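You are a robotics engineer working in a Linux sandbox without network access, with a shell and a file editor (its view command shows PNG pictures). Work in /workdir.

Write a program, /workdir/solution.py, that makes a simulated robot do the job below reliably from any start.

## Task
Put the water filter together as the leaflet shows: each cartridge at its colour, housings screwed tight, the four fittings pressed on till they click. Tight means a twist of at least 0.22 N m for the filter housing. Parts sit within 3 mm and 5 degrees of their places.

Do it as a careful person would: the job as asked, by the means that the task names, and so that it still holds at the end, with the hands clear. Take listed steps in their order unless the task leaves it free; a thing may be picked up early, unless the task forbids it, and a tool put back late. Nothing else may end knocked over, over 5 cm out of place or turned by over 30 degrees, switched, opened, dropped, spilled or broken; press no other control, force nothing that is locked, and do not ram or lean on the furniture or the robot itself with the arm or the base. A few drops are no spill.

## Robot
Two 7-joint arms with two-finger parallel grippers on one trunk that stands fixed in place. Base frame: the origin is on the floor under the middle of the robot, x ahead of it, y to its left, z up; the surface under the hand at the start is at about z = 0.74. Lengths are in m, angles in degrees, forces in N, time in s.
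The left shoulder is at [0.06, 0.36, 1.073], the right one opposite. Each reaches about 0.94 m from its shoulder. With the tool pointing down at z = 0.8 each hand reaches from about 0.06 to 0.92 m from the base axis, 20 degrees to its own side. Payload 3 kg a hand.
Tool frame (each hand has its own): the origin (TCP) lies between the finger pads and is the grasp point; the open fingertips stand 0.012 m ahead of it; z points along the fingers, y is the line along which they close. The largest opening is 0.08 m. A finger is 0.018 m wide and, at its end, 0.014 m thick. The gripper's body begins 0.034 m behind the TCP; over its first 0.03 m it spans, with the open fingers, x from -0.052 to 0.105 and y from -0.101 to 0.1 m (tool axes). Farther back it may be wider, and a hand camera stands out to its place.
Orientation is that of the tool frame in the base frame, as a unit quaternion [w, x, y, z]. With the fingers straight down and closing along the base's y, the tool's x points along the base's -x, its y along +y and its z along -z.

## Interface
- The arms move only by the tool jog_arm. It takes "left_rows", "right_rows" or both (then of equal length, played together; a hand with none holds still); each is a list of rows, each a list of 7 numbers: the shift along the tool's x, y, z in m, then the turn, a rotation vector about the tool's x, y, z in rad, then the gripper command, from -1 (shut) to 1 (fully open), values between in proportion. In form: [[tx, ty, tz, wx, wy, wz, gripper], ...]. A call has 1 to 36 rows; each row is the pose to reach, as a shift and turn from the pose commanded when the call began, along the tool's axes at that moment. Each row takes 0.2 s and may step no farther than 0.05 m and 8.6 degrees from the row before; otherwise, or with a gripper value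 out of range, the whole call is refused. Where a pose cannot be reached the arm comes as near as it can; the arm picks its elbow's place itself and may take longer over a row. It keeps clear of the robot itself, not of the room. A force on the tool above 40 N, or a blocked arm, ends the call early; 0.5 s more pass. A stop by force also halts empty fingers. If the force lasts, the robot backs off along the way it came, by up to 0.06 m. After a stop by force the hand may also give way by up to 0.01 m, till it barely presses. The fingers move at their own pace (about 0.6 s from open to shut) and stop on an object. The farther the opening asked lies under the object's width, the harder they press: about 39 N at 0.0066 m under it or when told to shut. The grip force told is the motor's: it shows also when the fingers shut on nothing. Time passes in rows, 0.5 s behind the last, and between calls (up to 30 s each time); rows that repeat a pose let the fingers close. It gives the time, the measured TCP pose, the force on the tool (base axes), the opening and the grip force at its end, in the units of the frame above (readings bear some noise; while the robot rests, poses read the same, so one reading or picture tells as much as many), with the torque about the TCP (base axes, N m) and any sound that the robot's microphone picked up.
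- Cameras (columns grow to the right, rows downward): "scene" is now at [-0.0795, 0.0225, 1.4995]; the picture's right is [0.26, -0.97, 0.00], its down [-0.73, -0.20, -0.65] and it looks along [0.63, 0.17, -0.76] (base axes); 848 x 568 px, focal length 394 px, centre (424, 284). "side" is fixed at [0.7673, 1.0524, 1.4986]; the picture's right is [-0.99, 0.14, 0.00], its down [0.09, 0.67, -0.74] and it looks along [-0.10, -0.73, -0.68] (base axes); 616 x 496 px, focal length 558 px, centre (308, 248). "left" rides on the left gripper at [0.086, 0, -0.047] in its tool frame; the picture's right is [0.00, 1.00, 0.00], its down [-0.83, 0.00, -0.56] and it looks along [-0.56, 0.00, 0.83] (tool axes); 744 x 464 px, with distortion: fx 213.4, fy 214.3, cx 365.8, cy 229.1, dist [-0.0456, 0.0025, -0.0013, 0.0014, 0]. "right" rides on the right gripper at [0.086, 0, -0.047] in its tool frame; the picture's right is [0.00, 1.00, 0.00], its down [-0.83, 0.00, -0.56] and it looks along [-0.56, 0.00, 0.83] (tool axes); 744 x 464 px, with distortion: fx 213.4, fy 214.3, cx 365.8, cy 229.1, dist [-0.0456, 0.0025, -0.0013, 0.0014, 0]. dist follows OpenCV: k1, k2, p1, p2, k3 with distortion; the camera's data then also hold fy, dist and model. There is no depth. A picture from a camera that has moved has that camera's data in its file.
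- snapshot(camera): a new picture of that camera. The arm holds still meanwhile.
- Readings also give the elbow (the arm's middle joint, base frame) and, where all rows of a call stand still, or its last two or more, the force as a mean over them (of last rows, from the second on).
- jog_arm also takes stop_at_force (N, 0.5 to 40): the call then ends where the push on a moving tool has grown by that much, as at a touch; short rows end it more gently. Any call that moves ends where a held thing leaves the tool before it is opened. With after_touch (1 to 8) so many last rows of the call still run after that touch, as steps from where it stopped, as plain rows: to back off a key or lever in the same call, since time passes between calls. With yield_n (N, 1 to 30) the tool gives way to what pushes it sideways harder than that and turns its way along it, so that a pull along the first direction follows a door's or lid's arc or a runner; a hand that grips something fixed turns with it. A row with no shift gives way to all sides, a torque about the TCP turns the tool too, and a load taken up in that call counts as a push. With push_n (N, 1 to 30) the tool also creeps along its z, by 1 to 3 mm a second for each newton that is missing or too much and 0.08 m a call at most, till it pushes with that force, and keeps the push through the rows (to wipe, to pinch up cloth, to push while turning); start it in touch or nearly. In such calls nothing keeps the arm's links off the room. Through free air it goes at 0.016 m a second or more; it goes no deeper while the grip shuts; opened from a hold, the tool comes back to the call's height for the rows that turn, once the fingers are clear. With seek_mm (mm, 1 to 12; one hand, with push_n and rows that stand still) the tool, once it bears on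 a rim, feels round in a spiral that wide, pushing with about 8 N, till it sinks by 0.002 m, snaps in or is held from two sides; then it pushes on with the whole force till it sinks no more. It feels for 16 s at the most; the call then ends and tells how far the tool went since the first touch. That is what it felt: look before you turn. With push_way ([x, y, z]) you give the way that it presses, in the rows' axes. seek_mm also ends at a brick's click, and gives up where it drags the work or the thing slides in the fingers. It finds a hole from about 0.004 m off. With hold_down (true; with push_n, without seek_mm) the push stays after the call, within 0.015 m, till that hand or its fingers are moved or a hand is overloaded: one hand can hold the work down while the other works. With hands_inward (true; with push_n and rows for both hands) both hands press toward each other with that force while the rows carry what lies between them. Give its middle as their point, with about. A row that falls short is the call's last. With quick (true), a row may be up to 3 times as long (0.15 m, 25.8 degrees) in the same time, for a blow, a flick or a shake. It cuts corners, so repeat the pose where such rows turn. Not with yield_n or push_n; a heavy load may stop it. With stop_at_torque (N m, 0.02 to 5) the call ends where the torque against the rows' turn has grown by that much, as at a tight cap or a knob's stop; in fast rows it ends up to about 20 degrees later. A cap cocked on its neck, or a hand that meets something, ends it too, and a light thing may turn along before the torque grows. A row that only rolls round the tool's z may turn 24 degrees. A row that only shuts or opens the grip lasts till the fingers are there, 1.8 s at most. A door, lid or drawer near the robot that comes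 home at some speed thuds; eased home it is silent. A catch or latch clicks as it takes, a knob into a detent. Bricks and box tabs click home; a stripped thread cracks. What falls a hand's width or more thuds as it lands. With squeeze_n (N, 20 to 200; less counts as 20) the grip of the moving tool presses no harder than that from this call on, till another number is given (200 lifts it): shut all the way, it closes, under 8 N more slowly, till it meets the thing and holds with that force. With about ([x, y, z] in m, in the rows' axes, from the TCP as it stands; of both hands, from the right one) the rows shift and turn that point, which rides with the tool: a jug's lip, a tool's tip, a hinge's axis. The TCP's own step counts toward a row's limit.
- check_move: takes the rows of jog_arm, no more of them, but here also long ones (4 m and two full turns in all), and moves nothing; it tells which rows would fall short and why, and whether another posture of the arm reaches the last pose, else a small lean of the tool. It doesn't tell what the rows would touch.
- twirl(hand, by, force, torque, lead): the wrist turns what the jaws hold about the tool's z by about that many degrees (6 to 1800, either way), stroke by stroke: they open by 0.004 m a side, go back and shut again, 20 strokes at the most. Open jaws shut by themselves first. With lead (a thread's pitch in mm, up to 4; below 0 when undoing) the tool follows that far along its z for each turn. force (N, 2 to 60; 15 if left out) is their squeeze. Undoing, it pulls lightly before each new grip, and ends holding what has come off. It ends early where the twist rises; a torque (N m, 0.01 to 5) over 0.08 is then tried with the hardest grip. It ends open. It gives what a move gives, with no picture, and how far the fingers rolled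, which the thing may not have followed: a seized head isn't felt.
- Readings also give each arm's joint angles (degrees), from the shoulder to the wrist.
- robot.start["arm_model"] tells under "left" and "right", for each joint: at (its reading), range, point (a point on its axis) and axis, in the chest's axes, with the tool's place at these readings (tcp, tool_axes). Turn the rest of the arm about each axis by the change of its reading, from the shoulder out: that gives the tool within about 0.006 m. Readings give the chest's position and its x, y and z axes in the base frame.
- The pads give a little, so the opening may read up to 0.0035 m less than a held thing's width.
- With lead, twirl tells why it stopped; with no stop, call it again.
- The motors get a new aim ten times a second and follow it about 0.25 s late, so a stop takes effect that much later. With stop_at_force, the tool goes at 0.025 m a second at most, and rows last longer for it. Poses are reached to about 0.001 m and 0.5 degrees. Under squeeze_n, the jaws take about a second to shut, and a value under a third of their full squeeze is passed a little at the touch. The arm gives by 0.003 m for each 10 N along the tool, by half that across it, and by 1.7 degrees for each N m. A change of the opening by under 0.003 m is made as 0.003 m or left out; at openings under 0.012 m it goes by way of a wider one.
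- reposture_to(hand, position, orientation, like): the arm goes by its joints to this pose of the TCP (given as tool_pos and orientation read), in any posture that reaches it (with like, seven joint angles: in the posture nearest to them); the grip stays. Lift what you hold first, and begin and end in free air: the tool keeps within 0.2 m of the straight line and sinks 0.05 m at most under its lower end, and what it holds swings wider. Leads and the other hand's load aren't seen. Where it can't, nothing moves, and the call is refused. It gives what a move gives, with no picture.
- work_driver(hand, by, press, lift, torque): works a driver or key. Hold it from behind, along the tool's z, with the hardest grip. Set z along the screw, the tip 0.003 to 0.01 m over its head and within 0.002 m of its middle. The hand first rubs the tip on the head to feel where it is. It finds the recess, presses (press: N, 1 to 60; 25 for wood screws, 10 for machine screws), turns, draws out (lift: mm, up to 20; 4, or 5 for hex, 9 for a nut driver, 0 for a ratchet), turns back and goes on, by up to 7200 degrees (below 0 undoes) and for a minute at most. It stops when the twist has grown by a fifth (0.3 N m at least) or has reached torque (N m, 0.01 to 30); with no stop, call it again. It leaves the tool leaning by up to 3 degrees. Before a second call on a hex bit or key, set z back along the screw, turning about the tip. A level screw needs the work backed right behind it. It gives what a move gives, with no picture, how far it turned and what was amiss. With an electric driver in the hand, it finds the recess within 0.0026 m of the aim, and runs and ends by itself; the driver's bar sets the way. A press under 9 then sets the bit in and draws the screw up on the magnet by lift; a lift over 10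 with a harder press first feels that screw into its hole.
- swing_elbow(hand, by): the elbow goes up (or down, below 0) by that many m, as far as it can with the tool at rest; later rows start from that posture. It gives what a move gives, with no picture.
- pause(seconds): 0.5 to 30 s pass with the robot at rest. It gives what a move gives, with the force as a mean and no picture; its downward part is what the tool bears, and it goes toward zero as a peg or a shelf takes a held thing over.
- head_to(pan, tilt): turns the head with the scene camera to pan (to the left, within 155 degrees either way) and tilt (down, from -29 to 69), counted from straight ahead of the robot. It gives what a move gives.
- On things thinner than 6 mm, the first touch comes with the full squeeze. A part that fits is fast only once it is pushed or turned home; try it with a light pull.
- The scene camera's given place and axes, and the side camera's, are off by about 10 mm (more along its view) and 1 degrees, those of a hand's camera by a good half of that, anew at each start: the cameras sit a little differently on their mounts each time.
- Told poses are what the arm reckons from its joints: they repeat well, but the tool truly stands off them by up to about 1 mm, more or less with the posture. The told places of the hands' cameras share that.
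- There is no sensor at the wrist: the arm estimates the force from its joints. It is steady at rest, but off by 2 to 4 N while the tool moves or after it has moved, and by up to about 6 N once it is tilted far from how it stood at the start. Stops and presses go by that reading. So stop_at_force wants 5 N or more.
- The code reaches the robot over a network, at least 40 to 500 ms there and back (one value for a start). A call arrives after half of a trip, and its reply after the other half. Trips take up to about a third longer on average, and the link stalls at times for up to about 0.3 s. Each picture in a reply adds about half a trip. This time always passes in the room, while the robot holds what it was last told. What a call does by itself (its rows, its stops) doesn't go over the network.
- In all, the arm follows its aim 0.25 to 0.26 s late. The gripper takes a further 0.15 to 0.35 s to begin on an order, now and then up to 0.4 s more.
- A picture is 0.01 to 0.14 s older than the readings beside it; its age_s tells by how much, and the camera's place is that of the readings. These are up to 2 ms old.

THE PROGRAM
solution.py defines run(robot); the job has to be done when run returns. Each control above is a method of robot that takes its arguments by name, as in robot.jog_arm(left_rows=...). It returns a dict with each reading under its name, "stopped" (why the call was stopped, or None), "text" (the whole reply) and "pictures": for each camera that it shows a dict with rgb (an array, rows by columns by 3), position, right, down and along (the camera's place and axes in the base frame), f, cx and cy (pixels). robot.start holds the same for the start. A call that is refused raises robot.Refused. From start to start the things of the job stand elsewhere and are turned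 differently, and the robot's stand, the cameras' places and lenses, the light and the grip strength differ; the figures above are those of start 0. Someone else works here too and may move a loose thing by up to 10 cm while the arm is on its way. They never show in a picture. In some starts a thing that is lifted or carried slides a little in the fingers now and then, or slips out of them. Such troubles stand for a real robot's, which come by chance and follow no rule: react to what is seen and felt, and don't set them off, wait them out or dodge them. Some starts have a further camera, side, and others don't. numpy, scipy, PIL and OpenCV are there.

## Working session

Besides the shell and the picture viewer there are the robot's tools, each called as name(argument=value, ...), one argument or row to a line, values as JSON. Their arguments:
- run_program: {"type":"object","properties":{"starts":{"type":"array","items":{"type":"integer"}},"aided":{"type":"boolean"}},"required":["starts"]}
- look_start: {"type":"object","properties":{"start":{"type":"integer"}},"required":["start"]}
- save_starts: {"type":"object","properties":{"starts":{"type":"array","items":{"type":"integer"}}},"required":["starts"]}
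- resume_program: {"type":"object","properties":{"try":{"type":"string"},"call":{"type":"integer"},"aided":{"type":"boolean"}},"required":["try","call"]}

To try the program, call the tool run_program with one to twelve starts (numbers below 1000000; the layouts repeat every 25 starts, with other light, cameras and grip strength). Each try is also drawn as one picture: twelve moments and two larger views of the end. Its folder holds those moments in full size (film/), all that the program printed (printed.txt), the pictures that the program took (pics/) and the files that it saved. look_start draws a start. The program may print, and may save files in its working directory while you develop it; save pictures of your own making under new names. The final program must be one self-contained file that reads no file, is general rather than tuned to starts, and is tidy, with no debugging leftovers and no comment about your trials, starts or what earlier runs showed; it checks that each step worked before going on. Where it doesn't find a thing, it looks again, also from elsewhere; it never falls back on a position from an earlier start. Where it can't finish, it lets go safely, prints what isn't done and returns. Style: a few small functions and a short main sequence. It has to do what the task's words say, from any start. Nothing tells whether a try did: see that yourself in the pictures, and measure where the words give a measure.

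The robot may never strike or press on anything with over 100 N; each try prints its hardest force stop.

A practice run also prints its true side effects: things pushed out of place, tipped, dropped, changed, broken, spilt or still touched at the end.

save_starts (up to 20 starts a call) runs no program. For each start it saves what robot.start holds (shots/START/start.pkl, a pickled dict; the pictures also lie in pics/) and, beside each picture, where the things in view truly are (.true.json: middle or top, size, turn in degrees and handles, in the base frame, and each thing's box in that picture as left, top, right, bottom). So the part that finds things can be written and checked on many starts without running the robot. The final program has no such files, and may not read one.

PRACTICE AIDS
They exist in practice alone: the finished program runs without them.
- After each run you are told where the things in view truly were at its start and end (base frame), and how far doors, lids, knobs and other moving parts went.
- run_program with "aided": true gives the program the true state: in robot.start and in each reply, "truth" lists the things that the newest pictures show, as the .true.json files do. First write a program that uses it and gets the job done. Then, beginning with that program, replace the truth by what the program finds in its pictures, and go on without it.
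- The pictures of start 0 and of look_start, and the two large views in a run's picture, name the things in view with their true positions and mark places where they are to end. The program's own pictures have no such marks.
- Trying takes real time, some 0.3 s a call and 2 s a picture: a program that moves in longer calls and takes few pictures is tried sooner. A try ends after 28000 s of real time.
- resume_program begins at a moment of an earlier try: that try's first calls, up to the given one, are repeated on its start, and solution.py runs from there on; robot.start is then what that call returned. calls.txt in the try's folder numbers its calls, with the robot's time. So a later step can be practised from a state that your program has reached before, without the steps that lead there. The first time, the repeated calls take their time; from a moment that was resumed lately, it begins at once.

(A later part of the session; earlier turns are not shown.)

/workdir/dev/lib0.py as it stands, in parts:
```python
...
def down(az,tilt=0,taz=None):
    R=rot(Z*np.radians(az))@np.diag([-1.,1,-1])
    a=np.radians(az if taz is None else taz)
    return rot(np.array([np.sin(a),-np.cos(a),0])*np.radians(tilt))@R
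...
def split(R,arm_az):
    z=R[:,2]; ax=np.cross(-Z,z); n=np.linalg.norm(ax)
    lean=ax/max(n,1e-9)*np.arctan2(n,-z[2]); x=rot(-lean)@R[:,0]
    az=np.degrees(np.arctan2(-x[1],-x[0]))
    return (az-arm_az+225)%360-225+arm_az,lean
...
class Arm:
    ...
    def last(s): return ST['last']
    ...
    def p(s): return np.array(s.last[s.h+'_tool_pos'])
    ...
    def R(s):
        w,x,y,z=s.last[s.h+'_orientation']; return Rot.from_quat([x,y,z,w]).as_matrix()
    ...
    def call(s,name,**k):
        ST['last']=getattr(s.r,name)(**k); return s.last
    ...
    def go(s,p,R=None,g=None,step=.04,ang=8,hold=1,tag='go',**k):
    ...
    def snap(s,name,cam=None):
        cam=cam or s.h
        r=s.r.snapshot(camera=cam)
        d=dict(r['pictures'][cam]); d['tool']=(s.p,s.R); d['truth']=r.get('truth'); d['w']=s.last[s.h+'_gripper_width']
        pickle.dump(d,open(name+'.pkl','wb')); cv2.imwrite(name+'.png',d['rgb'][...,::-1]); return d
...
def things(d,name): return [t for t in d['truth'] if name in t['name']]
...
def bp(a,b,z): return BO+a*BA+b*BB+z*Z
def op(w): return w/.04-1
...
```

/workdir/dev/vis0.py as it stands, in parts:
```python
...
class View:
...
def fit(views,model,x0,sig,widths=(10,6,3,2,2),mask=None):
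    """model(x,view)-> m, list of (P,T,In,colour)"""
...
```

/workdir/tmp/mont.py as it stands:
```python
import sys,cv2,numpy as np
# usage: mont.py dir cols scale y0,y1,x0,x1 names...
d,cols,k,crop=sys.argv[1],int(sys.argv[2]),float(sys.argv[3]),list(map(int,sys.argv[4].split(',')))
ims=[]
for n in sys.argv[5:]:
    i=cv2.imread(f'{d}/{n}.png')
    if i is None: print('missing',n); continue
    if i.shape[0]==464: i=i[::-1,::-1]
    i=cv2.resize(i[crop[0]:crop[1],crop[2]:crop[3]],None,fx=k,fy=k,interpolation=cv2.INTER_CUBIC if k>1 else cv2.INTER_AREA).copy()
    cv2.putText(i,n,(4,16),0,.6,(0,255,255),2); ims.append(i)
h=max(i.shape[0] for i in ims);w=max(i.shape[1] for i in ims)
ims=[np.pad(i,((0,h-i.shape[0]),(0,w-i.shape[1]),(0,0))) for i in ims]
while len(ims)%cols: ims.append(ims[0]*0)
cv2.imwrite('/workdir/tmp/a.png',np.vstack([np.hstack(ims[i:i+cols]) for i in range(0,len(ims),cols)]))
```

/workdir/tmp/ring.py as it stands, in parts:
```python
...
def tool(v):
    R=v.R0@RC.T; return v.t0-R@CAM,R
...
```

View /workdir/tmp/a.png

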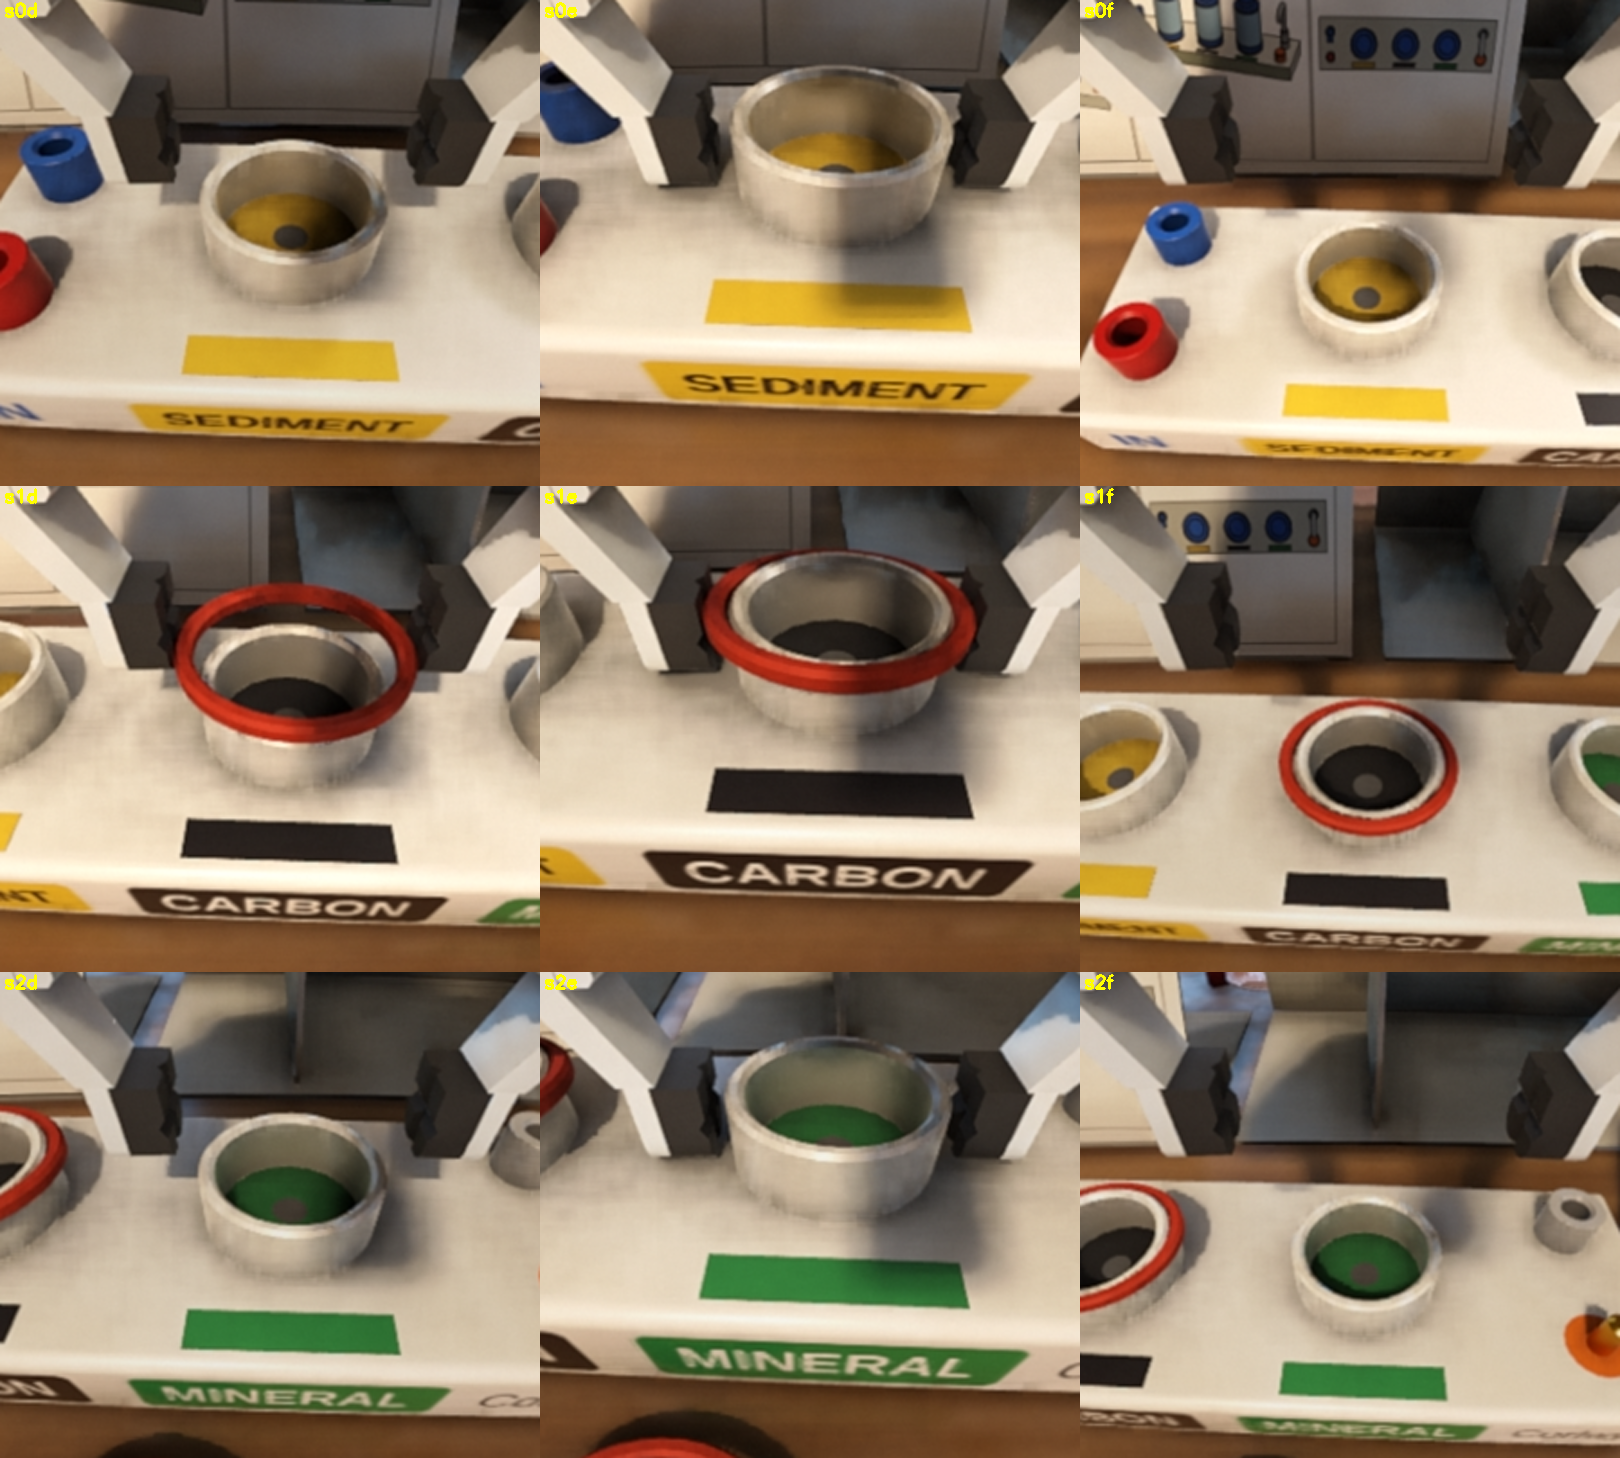

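```bash
cd /workdir; ls runs/008_start3; cat dev/e4.py; grep -v TRUTH runs/008_start3/printed.txt | cut -c1-150 | head -50; python tmp/mont.py runs/008_start3 3 1.8 60,330,230,530 s0a s0b s0c s1a s1b s1c s2a s2b s2c
```

```text
calls.txt
film
film.png
pics
printed.txt
s0a.pkl
s0a.png
s0b.pkl
s0b.png
s0c.pkl
s0c.png
s0d.pkl
s0d.png
s0e.pkl
s0e.png
s0f.pkl
s0f.png
s1a.pkl
s1a.png
s1b.pkl
s1b.png
s1c.pkl
s1c.png
s1d.pkl
s1d.png
s1e.pkl
s1e.png
s1f.pkl
s1f.png
s2a.pkl
s2a.png
s2b.pkl
s2b.png
s2c.pkl
s2c.png
s2d.pkl
s2d.png
s2e.pkl
s2e.png
s2f.pkl
s2f.png
solution.py
def run(robot):
    L=Arm(robot,'left'); Rr=Arm(robot,'right')
    Rr.go(np.array([.35,-.40,1.10]),down(0))
    seals=[(.642,.465),(.592,.402),(.543,.340)]
    for i,(s,w) in enumerate(zip(seals,(.055,.053,.050))):
        R=down(-45)
        L.go(np.array([*s,.83]),R,g=op(.067))
        fine(L,np.array([*s,.7685]),R,step=.02); L.snap(f's{i}a')
        L.go(L.p,R,g=op(w),hold=5,tag='close'); L.snap(f's{i}b')
        L.go(L.p+Z*.06,R,step=.02); tr(L.snap(f's{i}c'),'seal')
        fine(L,bp(.088*(1-i),0,.806),R,step=.03); tr(L.snap(f's{i}d'),'seal')
        L.go(bp(.088*(1-i),0,.787),R,step=.004,stop_at_force=6); tr(L.snap(f's{i}e'),'seal')
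        L.go(L.p,R,g=op(.066),hold=3,tag='open')
        L.go(L.p+Z*.05,R); tr(L.snap(f's{i}f'),'seal')
go err 0.0005 0.11 t 3.4 [ 0.3497 -0.3996  1.0998] F [0.4, 0.0, 0.3] T [-0.04, 0.01, 0.05] w 0.08 0.1 q [ 12 -52 -17 156 -14  75   5] None []
go err 0.0007 0.16 t 6.1 [0.6417 0.4656 0.8297] F [0.9, 0.2, 1.4] T [0.0, 0.01, -0.06] w 0.0671 0.0 q [ -9  28  -2 118   2  33 -57] None []
go err 0.0003 0.27 t 8.0 [0.642  0.465  0.7688] F [0.1, 2.1, 1.2] T [-0.26, -0.11, -0.13] w 0.0671 0.1 q [ -8  36  -2 116   1  27 -56] None []
  fine err 0.0005 0.18 t 9.0 [0.6419 0.4653 0.7689] F [1.5, 1.2, 1.6] T [-0.09, 0.15, -0.02] w 0.0671 0.1 q [ -9  36  -1 116   2  27 -57] None []
close err 0.0001 0.18 t 11.0 [0.6419 0.4652 0.7689] F [1.5, 1.2, 1.7] T [-0.07, 0.13, -0.01] w 0.0553 1.0 q [ -9  36  -1 116   2  27 -57] None []
go err 0.0004 0.33 t 12.6 [0.6422 0.465  0.829 ] F [1.2, 1.6, 0.3] T [-0.18, 0.13, -0.1] w 0.0553 0.9 q [ -9  29  -2 118   1  34 -56] None []
go err 0.0008 0.49 t 14.8 [0.7227 0.3539 0.8058] F [0.7, 0.2, 1.7] T [-0.02, -0.08, -0.1] w 0.0553 0.6 q [  0  41   0 100   0  39 -45] None []
  fine err 0.0003 0.24 t 15.8 [0.7224 0.3548 0.8058] F [1.3, -0.3, 1.8] T [0.06, 0.0, -0.05] w 0.0553 0.5 q [  0  41   0 100   0  39 -45] None []
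go err 0.0018 0.48 t 17.9 [0.7228 0.354  0.7886] F [1.4, 0.5, 4.9] T [-0.31, 0.2, -0.08] w 0.0557 2.5 q [  1  43   0 100   0  37 -44] None []
open err 0.0018 0.26 t 19.5 [0.7227 0.3553 0.7873] F [1.4, 1.8, 1.7] T [-0.13, 0.0, 0.0] w 0.0655 0.1 q [  0  43   0 100   0  38 -45] None []
go err 0.0010 0.34 t 20.7 [0.7224 0.3544 0.8372] F [0.1, 1.6, 0.4] T [-0.11, -0.05, -0.06] w 0.0655 0.0 q [  0  37   0 101   0  42 -44] None []
go err 0.0001 0.23 t 22.6 [0.5921 0.4019 0.83  ] F [0.7, 0.9, 1.4] T [-0.08, -0.14, -0.09] w 0.0655 0.1 q [ -4  22   0 130   0  28 -49] None []
go err 0.0005 0.31 t 24.4 [0.5924 0.4022 0.7682] F [0.6, 1.5, 1.1] T [-0.24, -0.06, -0.01] w 0.0655 0.0 q [ -5  30   0 128   0  21 -50] None []
  fine err 0.0009 0.25 t 25.5 [0.5926 0.4014 0.7682] F [0.8, 2.6, 2.0] T [-0.29, 0.02, -0.12] w 0.0655 0.0 q [ -4  30   0 128   0  21 -49] None []
close err 0.0002 0.35 t 27.5 [0.5927 0.4016 0.7683] F [0.6, 3.0, 1.6] T [-0.3, -0.09, -0.15] w 0.0528 0.7 q [ -4  30   0 128   0  21 -49] None []
go err 0.0011 0.52 t 29.3 [0.5916 0.4016 0.8282] F [0.8, 0.7, 1.9] T [-0.04, 0.01, -0.07] w 0.0526 0.2 q [ -5  22   0 131   0  27 -49] None []
go err 0.0004 0.21 t 31.5 [0.6583 0.2945 0.8064] F [2.0, 1.3, 0.5] T [-0.11, 0.22, -0.09] w 0.0526 0.0 q [  6  33   1 115   0  32 -39] None []
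  fine err 0.0006 0.21 t 32.5 [0.6582 0.2946 0.8065] F [2.0, 1.3, 0.5] T [-0.12, 0.23, -0.08] w 0.0526 0.0 q [  6  33   1 115   0  32 -39] None []
go err 0.0005 0.35 t 34.5 [0.6587 0.2947 0.7866] F [1.6, 2.0, 1.4] T [-0.2, 0.09, -0.12] w 0.0526 0.2 q [  6  35   0 114   0  30 -38] None []
open err 0.0000 0.21 t 36.1 [0.6587 0.2947 0.7866] F [1.0, 1.9, 1.1] T [-0.17, 0.01, -0.07] w 0.0655 0.1 q [  6  35   1 114  -1  30 -39] None []
go err 0.0005 0.21 t 37.3 [0.6585 0.2946 0.837 ] F [1.5, 1.6, 2.0] T [-0.15, -0.02, -0.07] w 0.0655 0.0 q [  5  29   1 116  -1  35 -38] None []
go err 0.0011 0.57 t 39.1 [0.5429 0.339  0.8296] F [1.2, 1.3, 0.3] T [0.02, 0.04, -0.14] w 0.0655 0.0 q [  2  16   0 141  -1  24 -41] None []
go err 0.0001 0.21 t 41.0 [0.5429 0.3399 0.7685] F [0.5, 1.6, 0.4] T [-0.22, -0.04, 0.01] w 0.0655 0.0 q [  2  26   0 138  -1  16 -42] None []
  fine err 0.0002 0.21 t 42.0 [0.5428 0.3399 0.7686] F [0.5, 1.6, 0.4] T [-0.23, -0.04, -0.01] w 0.0655 0.1 q [  2  26   0 138  -1  16 -42] None []
close err 0.0001 0.37 t 44.0 [0.5428 0.3399 0.7687] F [0.2, 1.5, 1.4] T [-0.29, -0.01, -0.05] w 0.0498 0.7 q [  2  26   0 138  -1  16 -42] None []
go err 0.0003 0.12 t 45.6 [0.5428 0.3402 0.8287] F [1.1, 1.1, -1.6] T [-0.21, 0.12, -0.08] w 0.0496 0.0 q [  1  16   1 141  -1  23 -42] None []
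go err 0.0010 0.18 t 47.8 [0.5949 0.2335 0.8064] F [0.7, -0.4, 1.1] T [-0.06, -0.08, -0.14] w 0.0496 0.0 q [ 10  26   2 127  -3  27 -30] None []
  fine err 0.0007 0.16 t 48.9 [0.5941 0.2348 0.8062] F [0.4, 1.4, 1.2] T [-0.29, 0.01, -0.03] w 0.0496 0.0 q [ 10  26   2 127  -3  26 -30] None []
go err 0.0005 0.33 t 50.9 [0.5947 0.2345 0.7868] F [2.1, 2.3, 2.6] T [-0.17, 0.08, -0.01] w 0.0496 0.1 q [ 10  29   3 126  -3  25 -30] None []
open err 0.0002 0.12 t 52.5 [0.5945 0.2344 0.7867] F [1.4, 2.3, 1.2] T [-0.1, 0.06, -0.02] w 0.0655 0.0 q [ 11  29   2 126  -3  24 -30] None []
go err 0.0007 0.12 t 53.7 [0.5939 0.234  0.8368] F [1.6, 1.2, 2.3] T [-0.05, -0.02, -0.11] w 0.0655 0.2 q [ 10  22   3 128  -2  30 -30] None []
```

View /workdir/tmp/a.png

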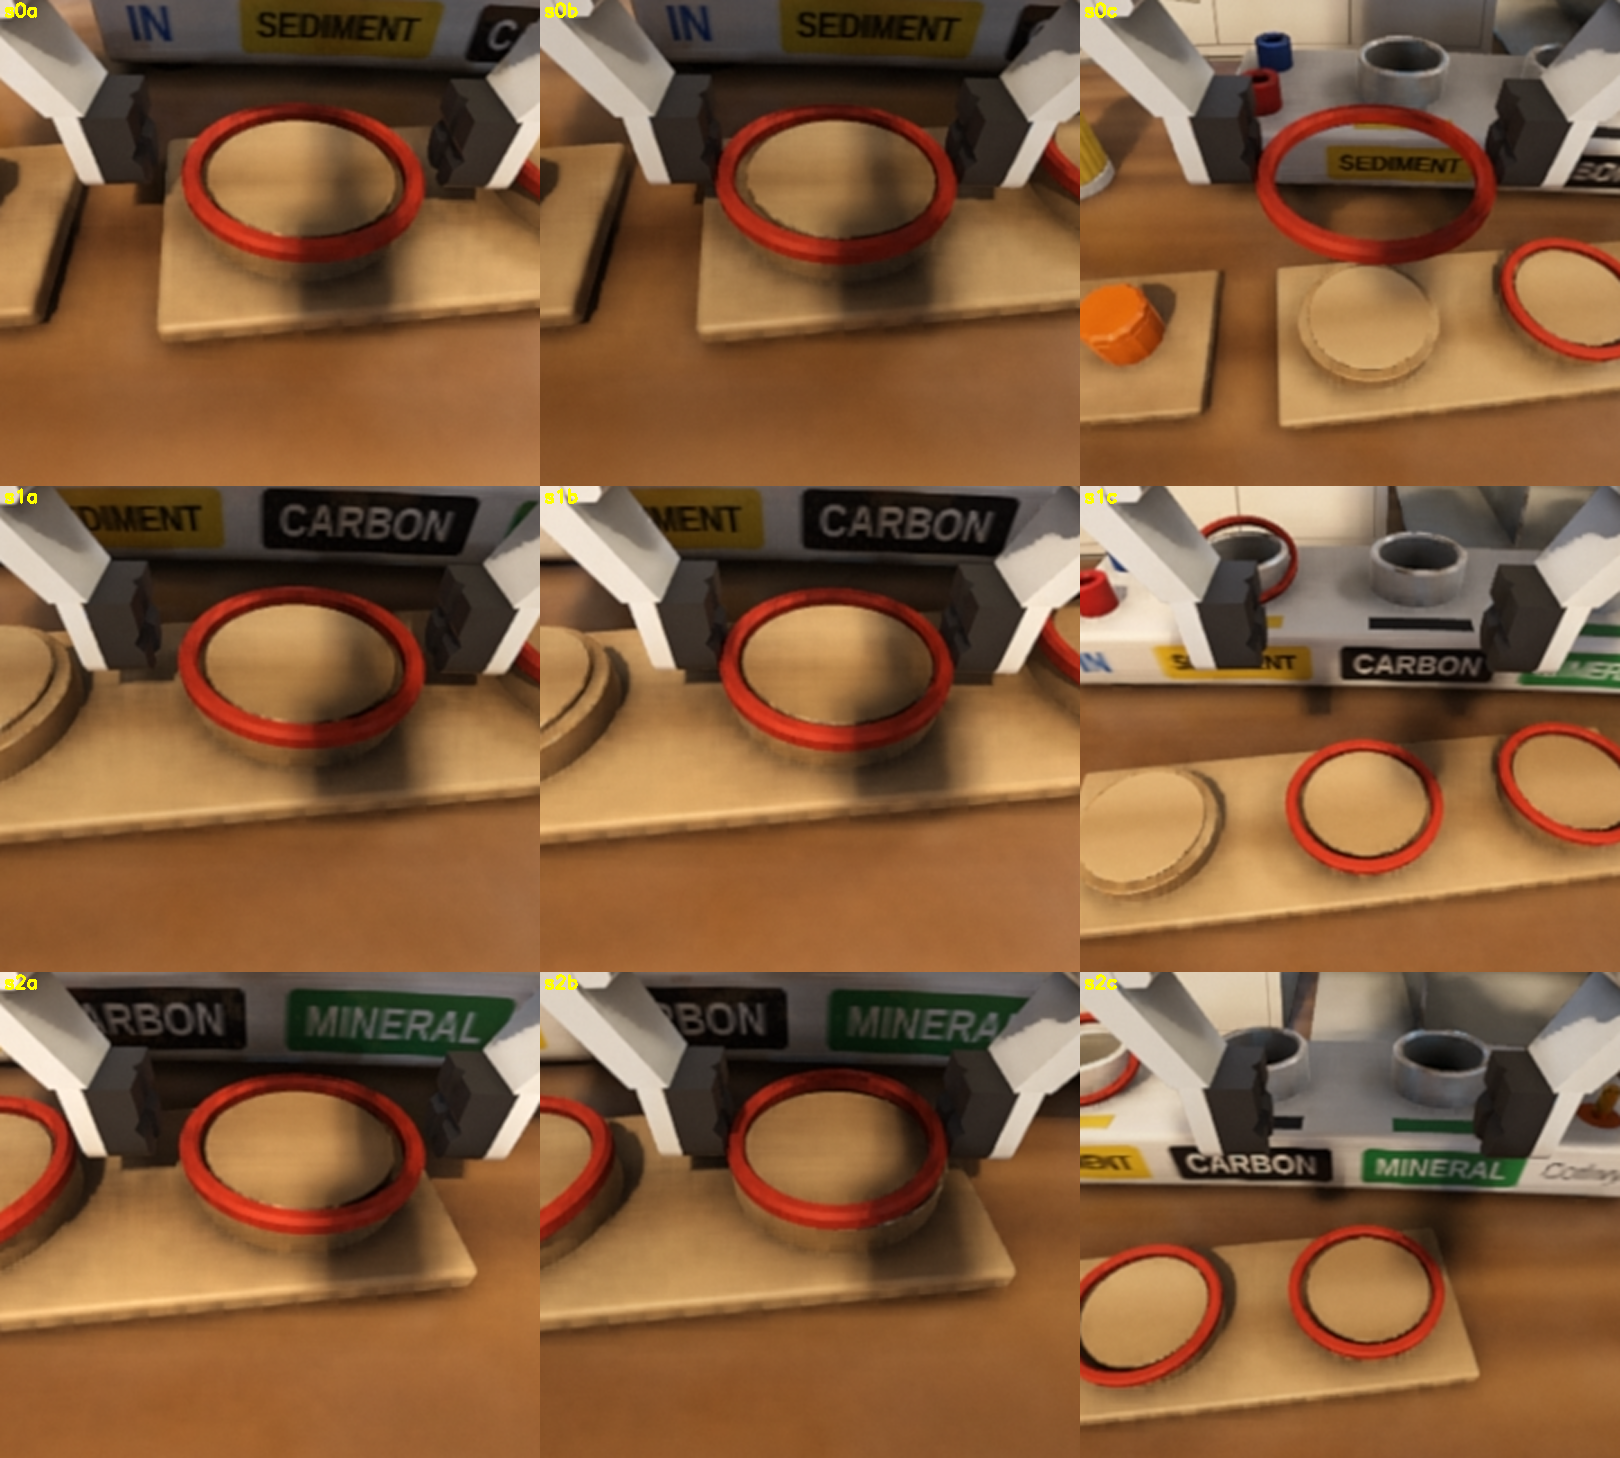

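```bash
cd /workdir; cat tmp/meas.py; cat > tmp/r2.py <<'E'
import sys; sys.path.insert(0,'dev'); sys.path.insert(0,'tmp')
from ring import *
for d,ns in (('008','s0a s1a s2a s0b s1b s2b s0c s0d'),('009','s1d')):
  for n in ns.split():
    v=View(f'runs/{d}_start3/{n}.pkl'); p,R=tool(v)
    x,res,_=fit([v],model,[0,0,p[2]-.7585 if n[2] in 'ab' else .0095,0,0,.0261,.0261,.0023],[.003,.003,1e-5,1e-5,1e-5,.002,.002,.0005],(6,4,3,2,2))
    print(n,p,x*1000,p+R@x[:3],np.median(abs(res)),len(res))
E
python tmp/r2.py
```

```text
import sys; sys.path.insert(0,'dev')
from vis0 import *
M=np.load('tmp/ba3.npy')[:6]
def rect(v,c,e1,e2,r1,r2,s=8000):
    a=np.arange(*r1,1/s); b=np.arange(r2[1],r2[0],-1/s)
    P=np.array(c)+a[None,:,None]*e1+b[:,None,None]*e2
    im=np.nan_to_num(v.sample(v.proj(P,M))).clip(0,255); im=(255*(im/255)**.7).astype(np.uint8)[...,::-1].copy()
    for k in range(int(np.ceil(r1[0]*200)),int(r1[1]*200)+1):
        x=int(round((k/200-r1[0])*s)); im[::4 if k%2==0 else 12,min(x,im.shape[1]-1)]=(255,255,0)
        if k%2==0: cv2.putText(im,str(k*5),(x+2,12),0,.4,(0,255,255))
    for k in range(int(np.ceil(r2[0]*200)),int(r2[1]*200)+1):
        y=int(round((r2[1]-k/200)*s)); im[min(y,im.shape[0]-1),::4 if k%2==0 else 12]=(255,255,0)
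        if k%2==0: cv2.putText(im,str(k*5),(2,y-2),0,.4,(0,255,255))
    return im
def side(v,c,r1,r2,e1=None,s=8000):
    c=np.array([*c,0]); d=c-v.pose(M)[1]; d[2]=0; d/=np.linalg.norm(d)
    return rect(v,c,np.cross(d,Z) if e1 is None else e1,Z,r1,r2,s)
def hcat(ims):
    h=max(i.shape[0] for i in ims); return np.hstack([np.pad(i,((0,h-i.shape[0]),(0,4),(0,0))) for i in ims])
def vcat(ims):
    w=max(i.shape[1] for i in ims); return np.vstack([np.pad(i,((0,4),(0,w-i.shape[1]),(0,0))) for i in ims])
if __name__=='__main__':
    r='runs/007_start3/'
    ya=np.radians(46); b=np.array([-np.sin(ya),np.cos(ya),0])
    top=[side(View(r+'fit3.pkl'),(.807+.001+.0115,.661-.011),(-.05,.015),(.74,.862),-b),
         side(View('runs/005_start3/hou1.pkl'),(.425,.155),(-.035,.035),(.735,.857)),
         side(View(r+'fit0.pkl'),(.826,.506),(-.025,.025),(.735,.84))]
    bot=[side(View(r+'fit3.pkl'),(.777+.001+.004,.608-.0038),(-.025,.015),(.745,.79),-b,12000),
         side(View(r+'fit0.pkl'),(.735,.571),(-.015,.015),(.745,.79),None,12000),
         side(View(r+'fit0.pkl'),(.703,.533),(-.018,.018),(.74,.785),None,12000),
         side(View(r+'seal2.pkl'),(.592,.402),(-.0,.035),(.735,.78),None,12000)]
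    cv2.imwrite('tmp/a.png',vcat([hcat(top),hcat(bot)]))
s0a [0.6423 0.465  0.7688] [ 1.3731 -1.444  10.2596  0.0004  0.0002 26.0646 26.0688  2.3275] [0.6403 0.4649 0.7585] 0.2802184068187008 79
s1a [0.5927 0.4018 0.7679] [ 1.8985 -1.0485  9.4281  0.0012 -0.     26.2919 26.0864  2.3296] [0.5905 0.4024 0.7585] 0.22374221925086601 78
s2a [0.543  0.3398 0.7686] [ 1.2522 -1.2961 10.1287 -0.0016  0.0005 26.3381 26.1688  2.3133] [0.5412 0.3398 0.7585] 0.31253718906963995 77
s0b [0.6423 0.465  0.7688] [ 1.976   0.2968 10.2572  0.001   0.0003 25.7958 25.7388  2.4049] [0.6411 0.4666 0.7585] 0.2279794866656465 72
s1b [0.5927 0.4017 0.768 ] [ 2.396   0.2025  9.5342  0.0023  0.0004 26.4092 24.3609  2.3241] [0.5912 0.4036 0.7585] 0.28672687532991586 77
s2b [0.543  0.3397 0.7685] [ 0.5747  0.5929 10.0324  0.0031 -0.0003 25.7481 23.299   2.3531] [0.543  0.3406 0.7585] 0.26063052556194005 65
s0c [0.6422 0.465  0.8289] [ 3.1971  0.359   9.5     0.0017 -0.     25.457  25.2138  2.3399] [0.6402 0.4676 0.8194] 0.14599352508125593 79
s0d [0.7227 0.3547 0.8057] [ 3.0931  0.3149  9.5    -0.0002 -0.0004 25.4527 25.4106  2.3408] [0.7207 0.3571 0.7962] 0.1560509511985439 77
s1d [0.6589 0.2934 0.8061] [ 0.4367  0.0898  9.5    -0.0069  0.0004 26.126  26.2157  2.3972] [0.6586 0.2937 0.7966] 0.2674706913438425 73
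```

```bash
cd /workdir; cat > dev/e6.py <<'E'
def run(robot):
    L=Arm(robot,'left'); Rr=Arm(robot,'right')
    Rr.go(np.array([.35,-.40,1.10]),down(0))
    seals=[(.6403,.4649),(.5905,.4024),(.5412,.3398)]
    for i,(s,w,z) in enumerate(zip(seals,(.0545,.054,.053),(.7635,.7645,.7635))):
        R=down(-45)
        L.go(np.array([*s,.83]),R,g=op(.067))
        L.go(np.array([*s,z]),R,step=.02,hold=2)
        L.go(L.p,R,g=op(w),hold=5,tag='close'); L.snap(f's{i}b')
        L.go(L.p+Z*.06,R,step=.02)
        L.go(bp(.088*(1-i),0,.802),R,step=.03,hold=2); L.snap(f's{i}c')
        L.go(bp(.088*(1-i),0,.787),R,step=.004,stop_at_force=6); L.snap(f's{i}d')
        L.go(L.p,R,g=op(.066),hold=3,tag='open')
        L.go(bp(.088*(1-i),0,.81),R); L.go(L.p,R,g=op(.0495),hold=3); d=L.snap(f's{i}e'); print([ (t['centre'],t['tilt'],t['foot_top_z']) for t in things(d,'housing seal')])
        L.go(bp(.088*(1-i),0,.789),R,step=.004,stop_at_force=8,tag='press'); L.snap(f's{i}f')
        L.go(bp(.088*(1-i),0,.82),R); d=L.snap(f's{i}g'); print([ (t['centre'],t['tilt'],t['foot_top_z']) for t in things(d,'housing seal')])
E
cat dev/lib0.py dev/e6.py > solution.py
```

```text
(no output)
```

run_program(
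  starts=[3],
  aided=true,
)

```text
start 3: the program ran to its end; ended at 60 s after 52 calls; force stops 0; side effects: none; picture: runs/010_start3/film.png
truly, at the start (base frame, m): filter base middle [0.657, 0.292, 0.765], turned -137.0 degrees; housing seal middle [0.641, 0.465, 0.758], turned -129.0 degrees; sediment cartridge middle [0.825, 0.506, 0.785], turned -142.0 degrees; housing seal middle [0.591, 0.402, 0.758], turned -129.0 degrees; carbon cartridge middle [0.894, 0.563, 0.785], turned -148.0 degrees; housing seal middle [0.542, 0.34, 0.758], turned -129.0 degrees; mineral cartridge middle [0.942, 0.522, 0.785], turned -149.0 degrees; filter housing middle [0.513, 0.091, 0.794], turned -153.0 degrees; filter housing middle [0.424, 0.155, 0.794], turned -162.0 degrees; filter housing middle [0.441, 0.004, 0.794], turned -133.0 degrees; spout middle [0.792, 0.672, 0.801], turned -130.0 degrees; tap knob middle [0.702, 0.533, 0.758], turned -130.0 degrees; inlet elbow middle [0.764, 0.617, 0.766], turned -130.0 degrees; drain stopper middle [0.734, 0.571, 0.762], turned -130.0 degrees; feeder leaflet middle [0.651, -0.015, 0.873], turned 45.0 degrees; seal board middle [0.592, 0.402, 0.749], turned -128.0 degrees
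truly, at the end (base frame, m): filter base middle [0.657, 0.292, 0.765], turned -137.0 degrees; housing seal middle [0.723, 0.355, 0.785], turned -133.0 degrees; sediment cartridge middle [0.825, 0.506, 0.785], turned -142.0 degrees; housing seal middle [0.588, 0.404, 0.758], turned -123.0 degrees; carbon cartridge middle [0.894, 0.563, 0.785], turned -148.0 degrees; housing seal middle [0.542, 0.341, 0.758], turned -128.0 degrees; mineral cartridge middle [0.942, 0.522, 0.785], turned -149.0 degrees; filter housing middle [0.513, 0.091, 0.794], turned -153.0 degrees; filter housing middle [0.424, 0.155, 0.794], turned -162.0 degrees; filter housing middle [0.441, 0.004, 0.794], turned -133.0 degrees; spout middle [0.792, 0.672, 0.801], turned -130.0 degrees; tap knob middle [0.702, 0.533, 0.758], turned -130.0 degrees; inlet elbow middle [0.764, 0.617, 0.766], turned -130.0 degrees; drain stopper middle [0.734, 0.571, 0.762], turned -130.0 degrees; seal board middle [0.592, 0.403, 0.749], turned -128.0 degrees; feeder leaflet middle [0.651, -0.015, 0.873], turned 45.0 degrees
0.8098] F [1.0, 1.4, 0.7] T [-0.1, -0.04, -0.15] w 0.049 0.1 q [  4  32   2 115  -2  32 -37] None []
[([0.723, 0.355, 0.785], 18, [0.77, 0.799]), ([0.588, 0.403, 0.758], 5, [0.752, 0.764]), ([0.542, 0.34, 0.758], 0, [0.756, 0.761])]
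press err 0.0003 0.41 t 39.1 [0.6585 0.2947 0.7888] F [0.5, 0.6, 0.4] T [0.11, 0.1, -0.02] w 0.049 0.1 q [  4  35   2 115  -2  30 -38] None []
go err 0.0008 0.12 t 40.3 [0.6582 0.2941 0.8206] F [0.9, 1.1, 0.7] T [-0.08, 0.11, 0.02] w 0.049 0.1 q [  4  31   2 116  -2  34 -37] None []
[([0.723, 0.355, 0.785], 18, [0.77, 0.799]), ([0.588, 0.403, 0.758], 5, [0.752, 0.764]), ([0.542, 0.34, 0.758], 0, [0.756, 0.761])]
go err 0.0004 0.03 t 42.1 [0.5412 0.3397 0.8304] F [0.5, 0.1, 1.1] T [0.01, -0.12, -0.14] w 0.0671 0.0 q [  0  16   2 141  -1  24 -42] None []
go err 0.0011 0.12 t 43.9 [0.5412 0.3404 0.7626] F [1.1, 1.6, 1.6] T [-0.16, 0.03, -0.09] w 0.0671 0.0 q [  1  26   1 138  -2  15 -41] None []
close err 0.0000 0.12 t 45.8 [0.5412 0.3404 0.7626] F [1.1, 1.5, 1.7] T [-0.16, 0.04, -0.11] w 0.0532 1.3 q [  1  26   1 138  -2  15 -41] None []
go err 0.0005 0.26 t 48.1 [0.5417 0.3405 0.8228] F [-0.5, -0.4, 1.3] T [0.04, -0.21, -0.16] w 0.0528 0.1 q [  0  17   2 141  -2  22 -41] None []
go err 0.0006 0.18 t 50.1 [0.5942 0.2337 0.8018] F [1.7, 2.1, 1.2] T [-0.26, 0.22, 0.08] w 0.0528 0.1 q [ 11  27   2 127  -2  26 -30] None []
go err 0.0005 0.18 t 51.9 [0.5945 0.2346 0.7873] F [-0.2, 1.9, 1.0] T [-0.15, -0.04, -0.02] w 0.0528 0.1 q [ 11  29   2 126  -2  25 -30] None []
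open err 0.0001 0.27 t 53.5 [0.5944 0.2346 0.7874] F [0.5, 2.1, 1.6] T [-0.11, -0.08, -0.07] w 0.0657 0.0 q [ 11  29   2 126  -2  24 -30] None []
go err 0.0008 0.18 t 54.6 [0.5945 0.2349 0.8104] F [1.5, 1.4, -0.3] T [-0.18, 0.01, -0.14] w 0.0657 0.0 q [ 10  26   2 127  -2  28 -30] None []
go err 0.0009 0.18 t 56.0 [0.5949 0.2342 0.8107] F [1.3, 1.5, -0.1] T [-0.2, 0.03, -0.16] w 0.0498 0.0 q [ 10  26   2 127  -2  28 -30] None []
[([0.723, 0.355, 0.785], 18, [0.77, 0.799]), ([0.588, 0.404, 0.758], 6, [0.752, 0.764]), ([0.542, 0.341, 0.758], 1, [0.755, 0.761])]
press err 0.0010 0.21 t 58.2 [0.5943 0.2347 0.7881] F [0.6, 1.4, 1.9] T [-0.17, 0.04, -0.11] w 0.0498 0.0 q [ 11  29   2 126  -3  25 -30] None []
go err 0.0007 0.24 t 59.4 [0.5943 0.2336 0.8203] F [1.6, 0.3, 0.2] T [0.08, 0.11, -0.07] w 0.0498 0.0 q [ 10  24   3 127  -2  28 -30] None []
[([0.723, 0.355, 0.785], 18, [0.77, 0.799]), ([0.588, 0.404, 0.758], 6, [0.752, 0.764]), ([0.542, 0.341, 0.758], 1, [0.755, 0.761])]
```

```bash
cd /workdir; head -26 runs/010_start3/printed.txt | cut -c1-150; python tmp/mont.py runs/010_start3 4 1.4 60,330,230,530 s0b s0c s0d s0e s0f s0g s1b s1c s2b s2c
```

```text
go err 0.0005 0.11 t 3.4 [ 0.3497 -0.3996  1.0998] F [0.4, 0.0, 0.3] T [-0.04, 0.01, 0.05] w 0.08 0.1 q [ 12 -52 -17 156 -14  75   5] None []
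go err 0.0010 0.16 t 6.0 [0.6398 0.4657 0.8297] F [1.0, 0.0, 1.3] T [0.02, 0.02, -0.01] w 0.0671 0.0 q [ -9  28  -2 119   2  33 -57] None []
go err 0.0004 0.27 t 7.8 [0.6407 0.4649 0.7635] F [-0.2, 0.7, 1.5] T [-0.07, -0.15, -0.11] w 0.0671 0.1 q [ -9  37  -2 116   2  27 -56] None []
close err 0.0002 0.27 t 9.6 [0.6406 0.465  0.7636] F [0.6, 0.8, 1.5] T [-0.09, -0.01, -0.17] w 0.0543 1.9 q [ -9  37  -1 116   2  27 -57] None []
go err 0.0005 0.27 t 11.2 [0.6406 0.4645 0.8236] F [1.1, 2.4, 0.8] T [-0.23, -0.08, -0.16] w 0.0543 2.3 q [ -9  29  -2 118   1  33 -56] None []
go err 0.0006 0.24 t 13.3 [0.7222 0.3543 0.8021] F [2.1, 1.5, 1.2] T [-0.15, 0.14, -0.13] w 0.054 0.3 q [  0  41   0 100   0  39 -44] None []
go err 0.0066 0.24 t 14.9 [0.7222 0.3551 0.7936] F [1.4, 0.1, 1.6] T [0.02, -0.02, -0.13] w 0.0541 0.4 q [  0  42   0 100   0  38 -44] stopped in row 
open err 0.0005 0.33 t 16.5 [0.7226 0.3548 0.7937] F [0.7, 1.6, 2.5] T [-0.1, -0.02, 0.01] w 0.0661 0.1 q [  0  42   0 100   0  38 -44] None []
go err 0.0004 0.33 t 17.6 [0.7226 0.3549 0.8096] F [1.7, 0.9, 1.4] T [-0.24, 0.07, -0.11] w 0.0661 0.0 q [  0  40   0 100   0  39 -44] None []
go err 0.0001 0.34 t 19.0 [0.7226 0.3549 0.8097] F [2.1, 0.7, 1.0] T [-0.14, 0.12, -0.12] w 0.049 0.1 q [  0  40   0 100   0  40 -44] None []
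[([0.722, 0.355, 0.785], 20, [0.77, 0.801]), ([0.591, 0.402, 0.758], 0, [0.756, 0.761]), ([0.542, 0.34, 0.758], 0, [0.756, 0.761])]
press err 0.0153 0.25 t 20.7 [0.7237 0.3552 0.8043] F [2.1, 1.3, 2.1] T [0.01, -0.02, -0.06] w 0.0492 0.8 q [  0  41   0 100   0  39 -44] stopped in r
go err 0.0019 0.28 t 21.9 [0.7213 0.3536 0.8193] F [1.3, 2.0, 0.2] T [-0.18, -0.03, 0.04] w 0.049 0.1 q [  0  39   0 101   0  40 -44] None []
[([0.723, 0.355, 0.785], 18, [0.77, 0.799]), ([0.591, 0.402, 0.758], 0, [0.756, 0.761]), ([0.542, 0.34, 0.758], 0, [0.756, 0.761])]
go err 0.0017 0.21 t 23.7 [0.5913 0.4038 0.8304] F [1.5, 1.1, 1.9] T [-0.15, -0.07, 0.16] w 0.0671 0.1 q [ -5  21   0 131   0  28 -50] None []
go err 0.0008 0.31 t 25.5 [0.5911 0.4019 0.7645] F [1.3, 2.2, 1.5] T [-0.19, 0.1, -0.18] w 0.0671 0.1 q [ -5  31   0 129   0  21 -50] None []
close err 0.0002 0.34 t 27.4 [0.5911 0.402  0.7647] F [0.6, 2.5, 2.5] T [-0.18, -0.02, -0.01] w 0.0545 2.0 q [ -4  31   0 129   0  20 -49] None []
go err 0.0010 0.31 t 29.0 [0.5903 0.4026 0.8245] F [1.1, 1.5, 2.3] T [-0.08, 0.13, -0.04] w 0.0541 0.4 q [ -5  22   0 131   0  27 -50] None []
go err 0.0003 0.46 t 31.0 [0.6587 0.2942 0.802 ] F [1.0, 2.2, 0.0] T [-0.24, -0.13, -0.09] w 0.0541 0.0 q [  4  33   2 115  -2  32 -38] None []
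go err 0.0012 0.12 t 32.8 [0.6588 0.2946 0.7882] F [1.0, 1.5, 1.5] T [-0.17, 0.1, -0.05] w 0.0541 0.0 q [  4  35   2 115  -2  30 -37] None []
open err 0.0003 0.12 t 34.4 [0.6589 0.2946 0.7879] F [1.6, 1.8, 1.5] T [-0.2, 0.15, -0.08] w 0.0661 0.0 q [  4  35   2 115  -2  30 -37] None []
go err 0.0003 0.12 t 35.5 [0.6587 0.2943 0.8099] F [1.0, 1.4, 0.6] T [-0.1, -0.01, -0.14] w 0.0661 0.0 q [  4  32   2 115  -2  32 -37] None []
go err 0.0001 0.12 t 36.9 [0.6587 0.2942 0.8098] F [1.0, 1.4, 0.7] T [-0.1, -0.04, -0.15] w 0.049 0.1 q [  4  32   2 115  -2  32 -37] None []
[([0.723, 0.355, 0.785], 18, [0.77, 0.799]), ([0.588, 0.403, 0.758], 5, [0.752, 0.764]), ([0.542, 0.34, 0.758], 0, [0.756, 0.761])]
press err 0.0003 0.41 t 39.1 [0.6585 0.2947 0.7888] F [0.5, 0.6, 0.4] T [0.11, 0.1, -0.02] w 0.049 0.1 q [  4  35   2 115  -2  30 -38] None []
go err 0.0008 0.12 t 40.3 [0.6582 0.2941 0.8206] F [0.9, 1.1, 0.7] T [-0.08, 0.11, 0.02] w 0.049 0.1 q [  4  31   2 116  -2  34 -37] None []
```

View /workdir/tmp/a.png

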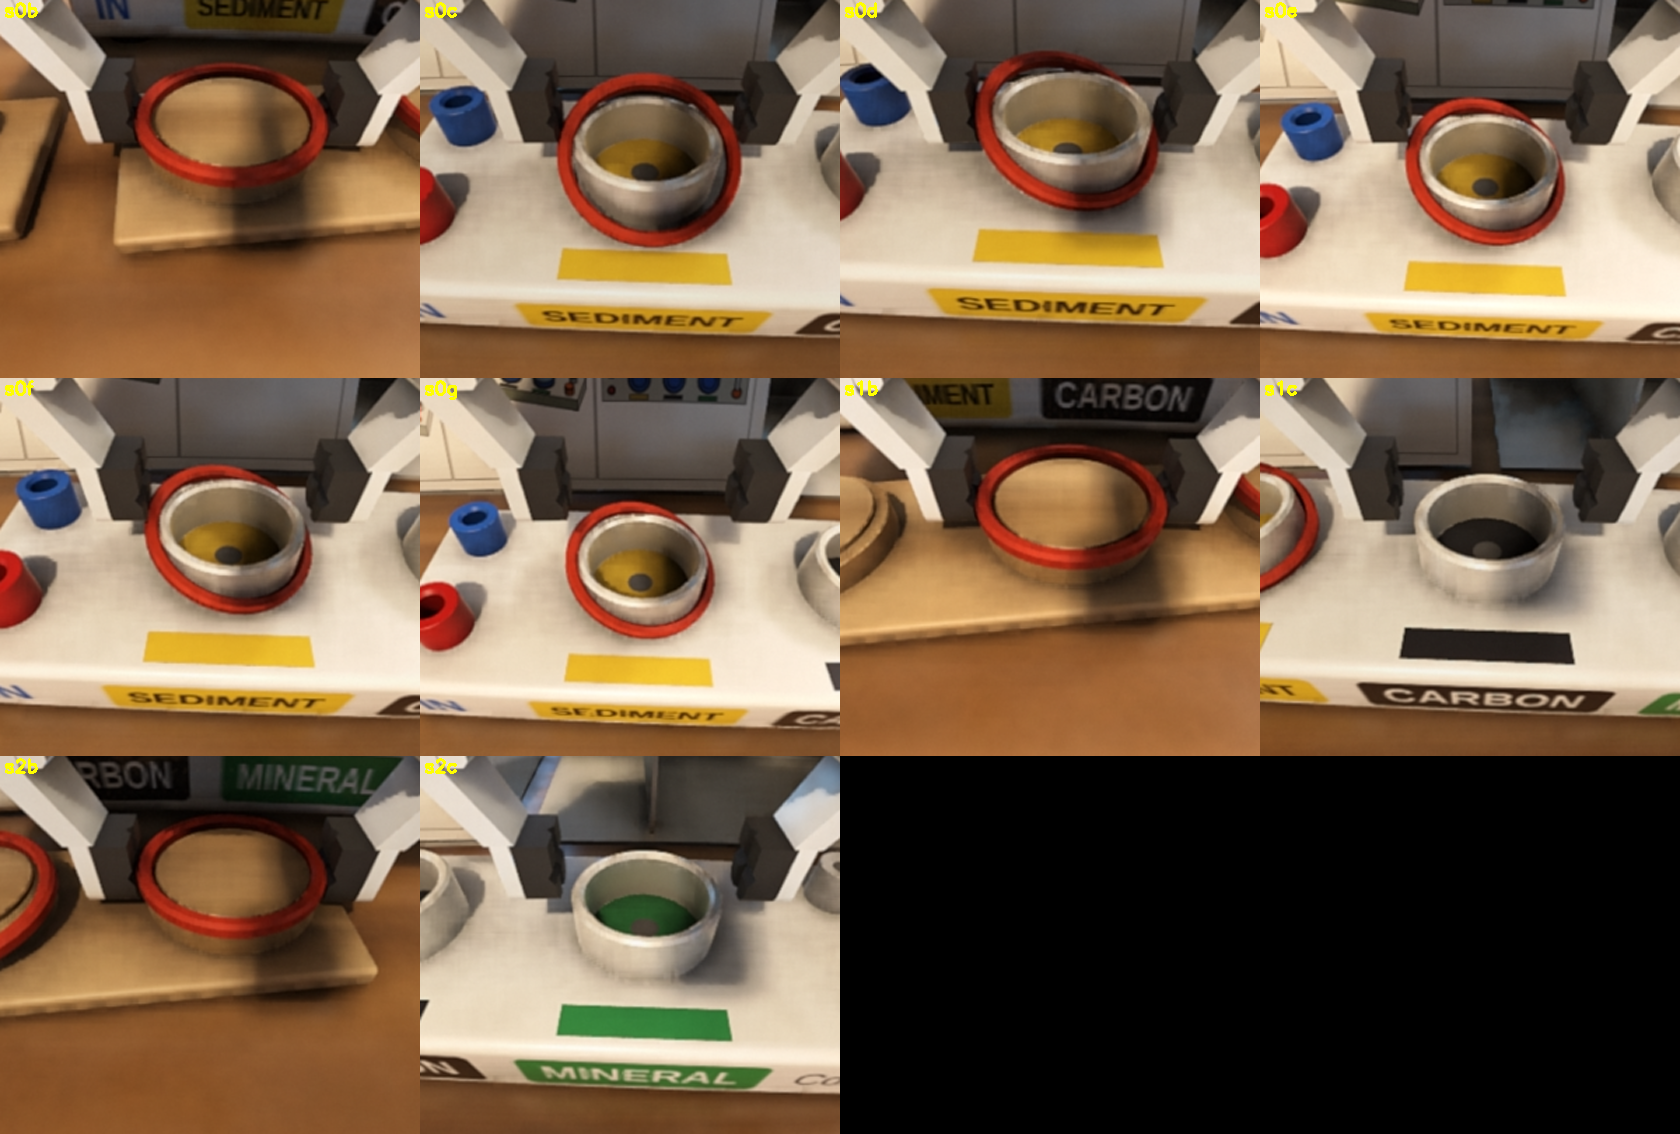

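```bash
cd /workdir; cat > dev/e7.py <<'E'
Arm.rep=lambda s,tag='':None
def run(robot):
    L=Arm(robot,'left'); Rr=Arm(robot,'right')
    Rr.go(np.array([.35,-.40,1.10]),down(0))
    seals=[np.array(t['centre']) for t in things(robot.start,'housing seal')]
    for i,(s,w,z) in enumerate(zip(seals,(.0555,.0545,.0535),(.7635,.7635,.7635))):
        R=down(-45); s=s[:2]
        def show(tag):
            d=L.snap(f's{i}{tag}')
            t=min(things(d,'housing seal'),key=lambda t:np.linalg.norm(np.array(t['centre'])-L.p))
            print(i,tag,L.last['clock'],'w',L.last['left_gripper_width'],L.last['left_finger_force'],np.round(R.T@(np.array(t['centre'])-L.p)*1000,1),t['tilt'],t['size'])
        L.go(np.array([*s,.83]),R,g=op(.067))
        L.go(np.array([*s,z]),R,step=.02,hold=2)
        L.go(L.p,R,g=op(w),hold=5,tag='close'); show('a')
        L.go(L.p+Z*.008,R,step=.002); show('b')
        L.go(L.p+Z*.04,R,step=.01); show('c')
        L.go(L.p+U*.1,R,step=.01); show('d')
        L.go(L.p-U*.1,R,step=.04); show('e')
        L.call('pause',seconds=8); show('f')
        L.go(np.array([*s,z+.004]),R,step=.01)
        L.go(L.p,R,g=op(.067),hold=3); L.go(L.p+Z*.06,R)
E
cat dev/lib0.py dev/e7.py > solution.py
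```

```text
(no output)
```

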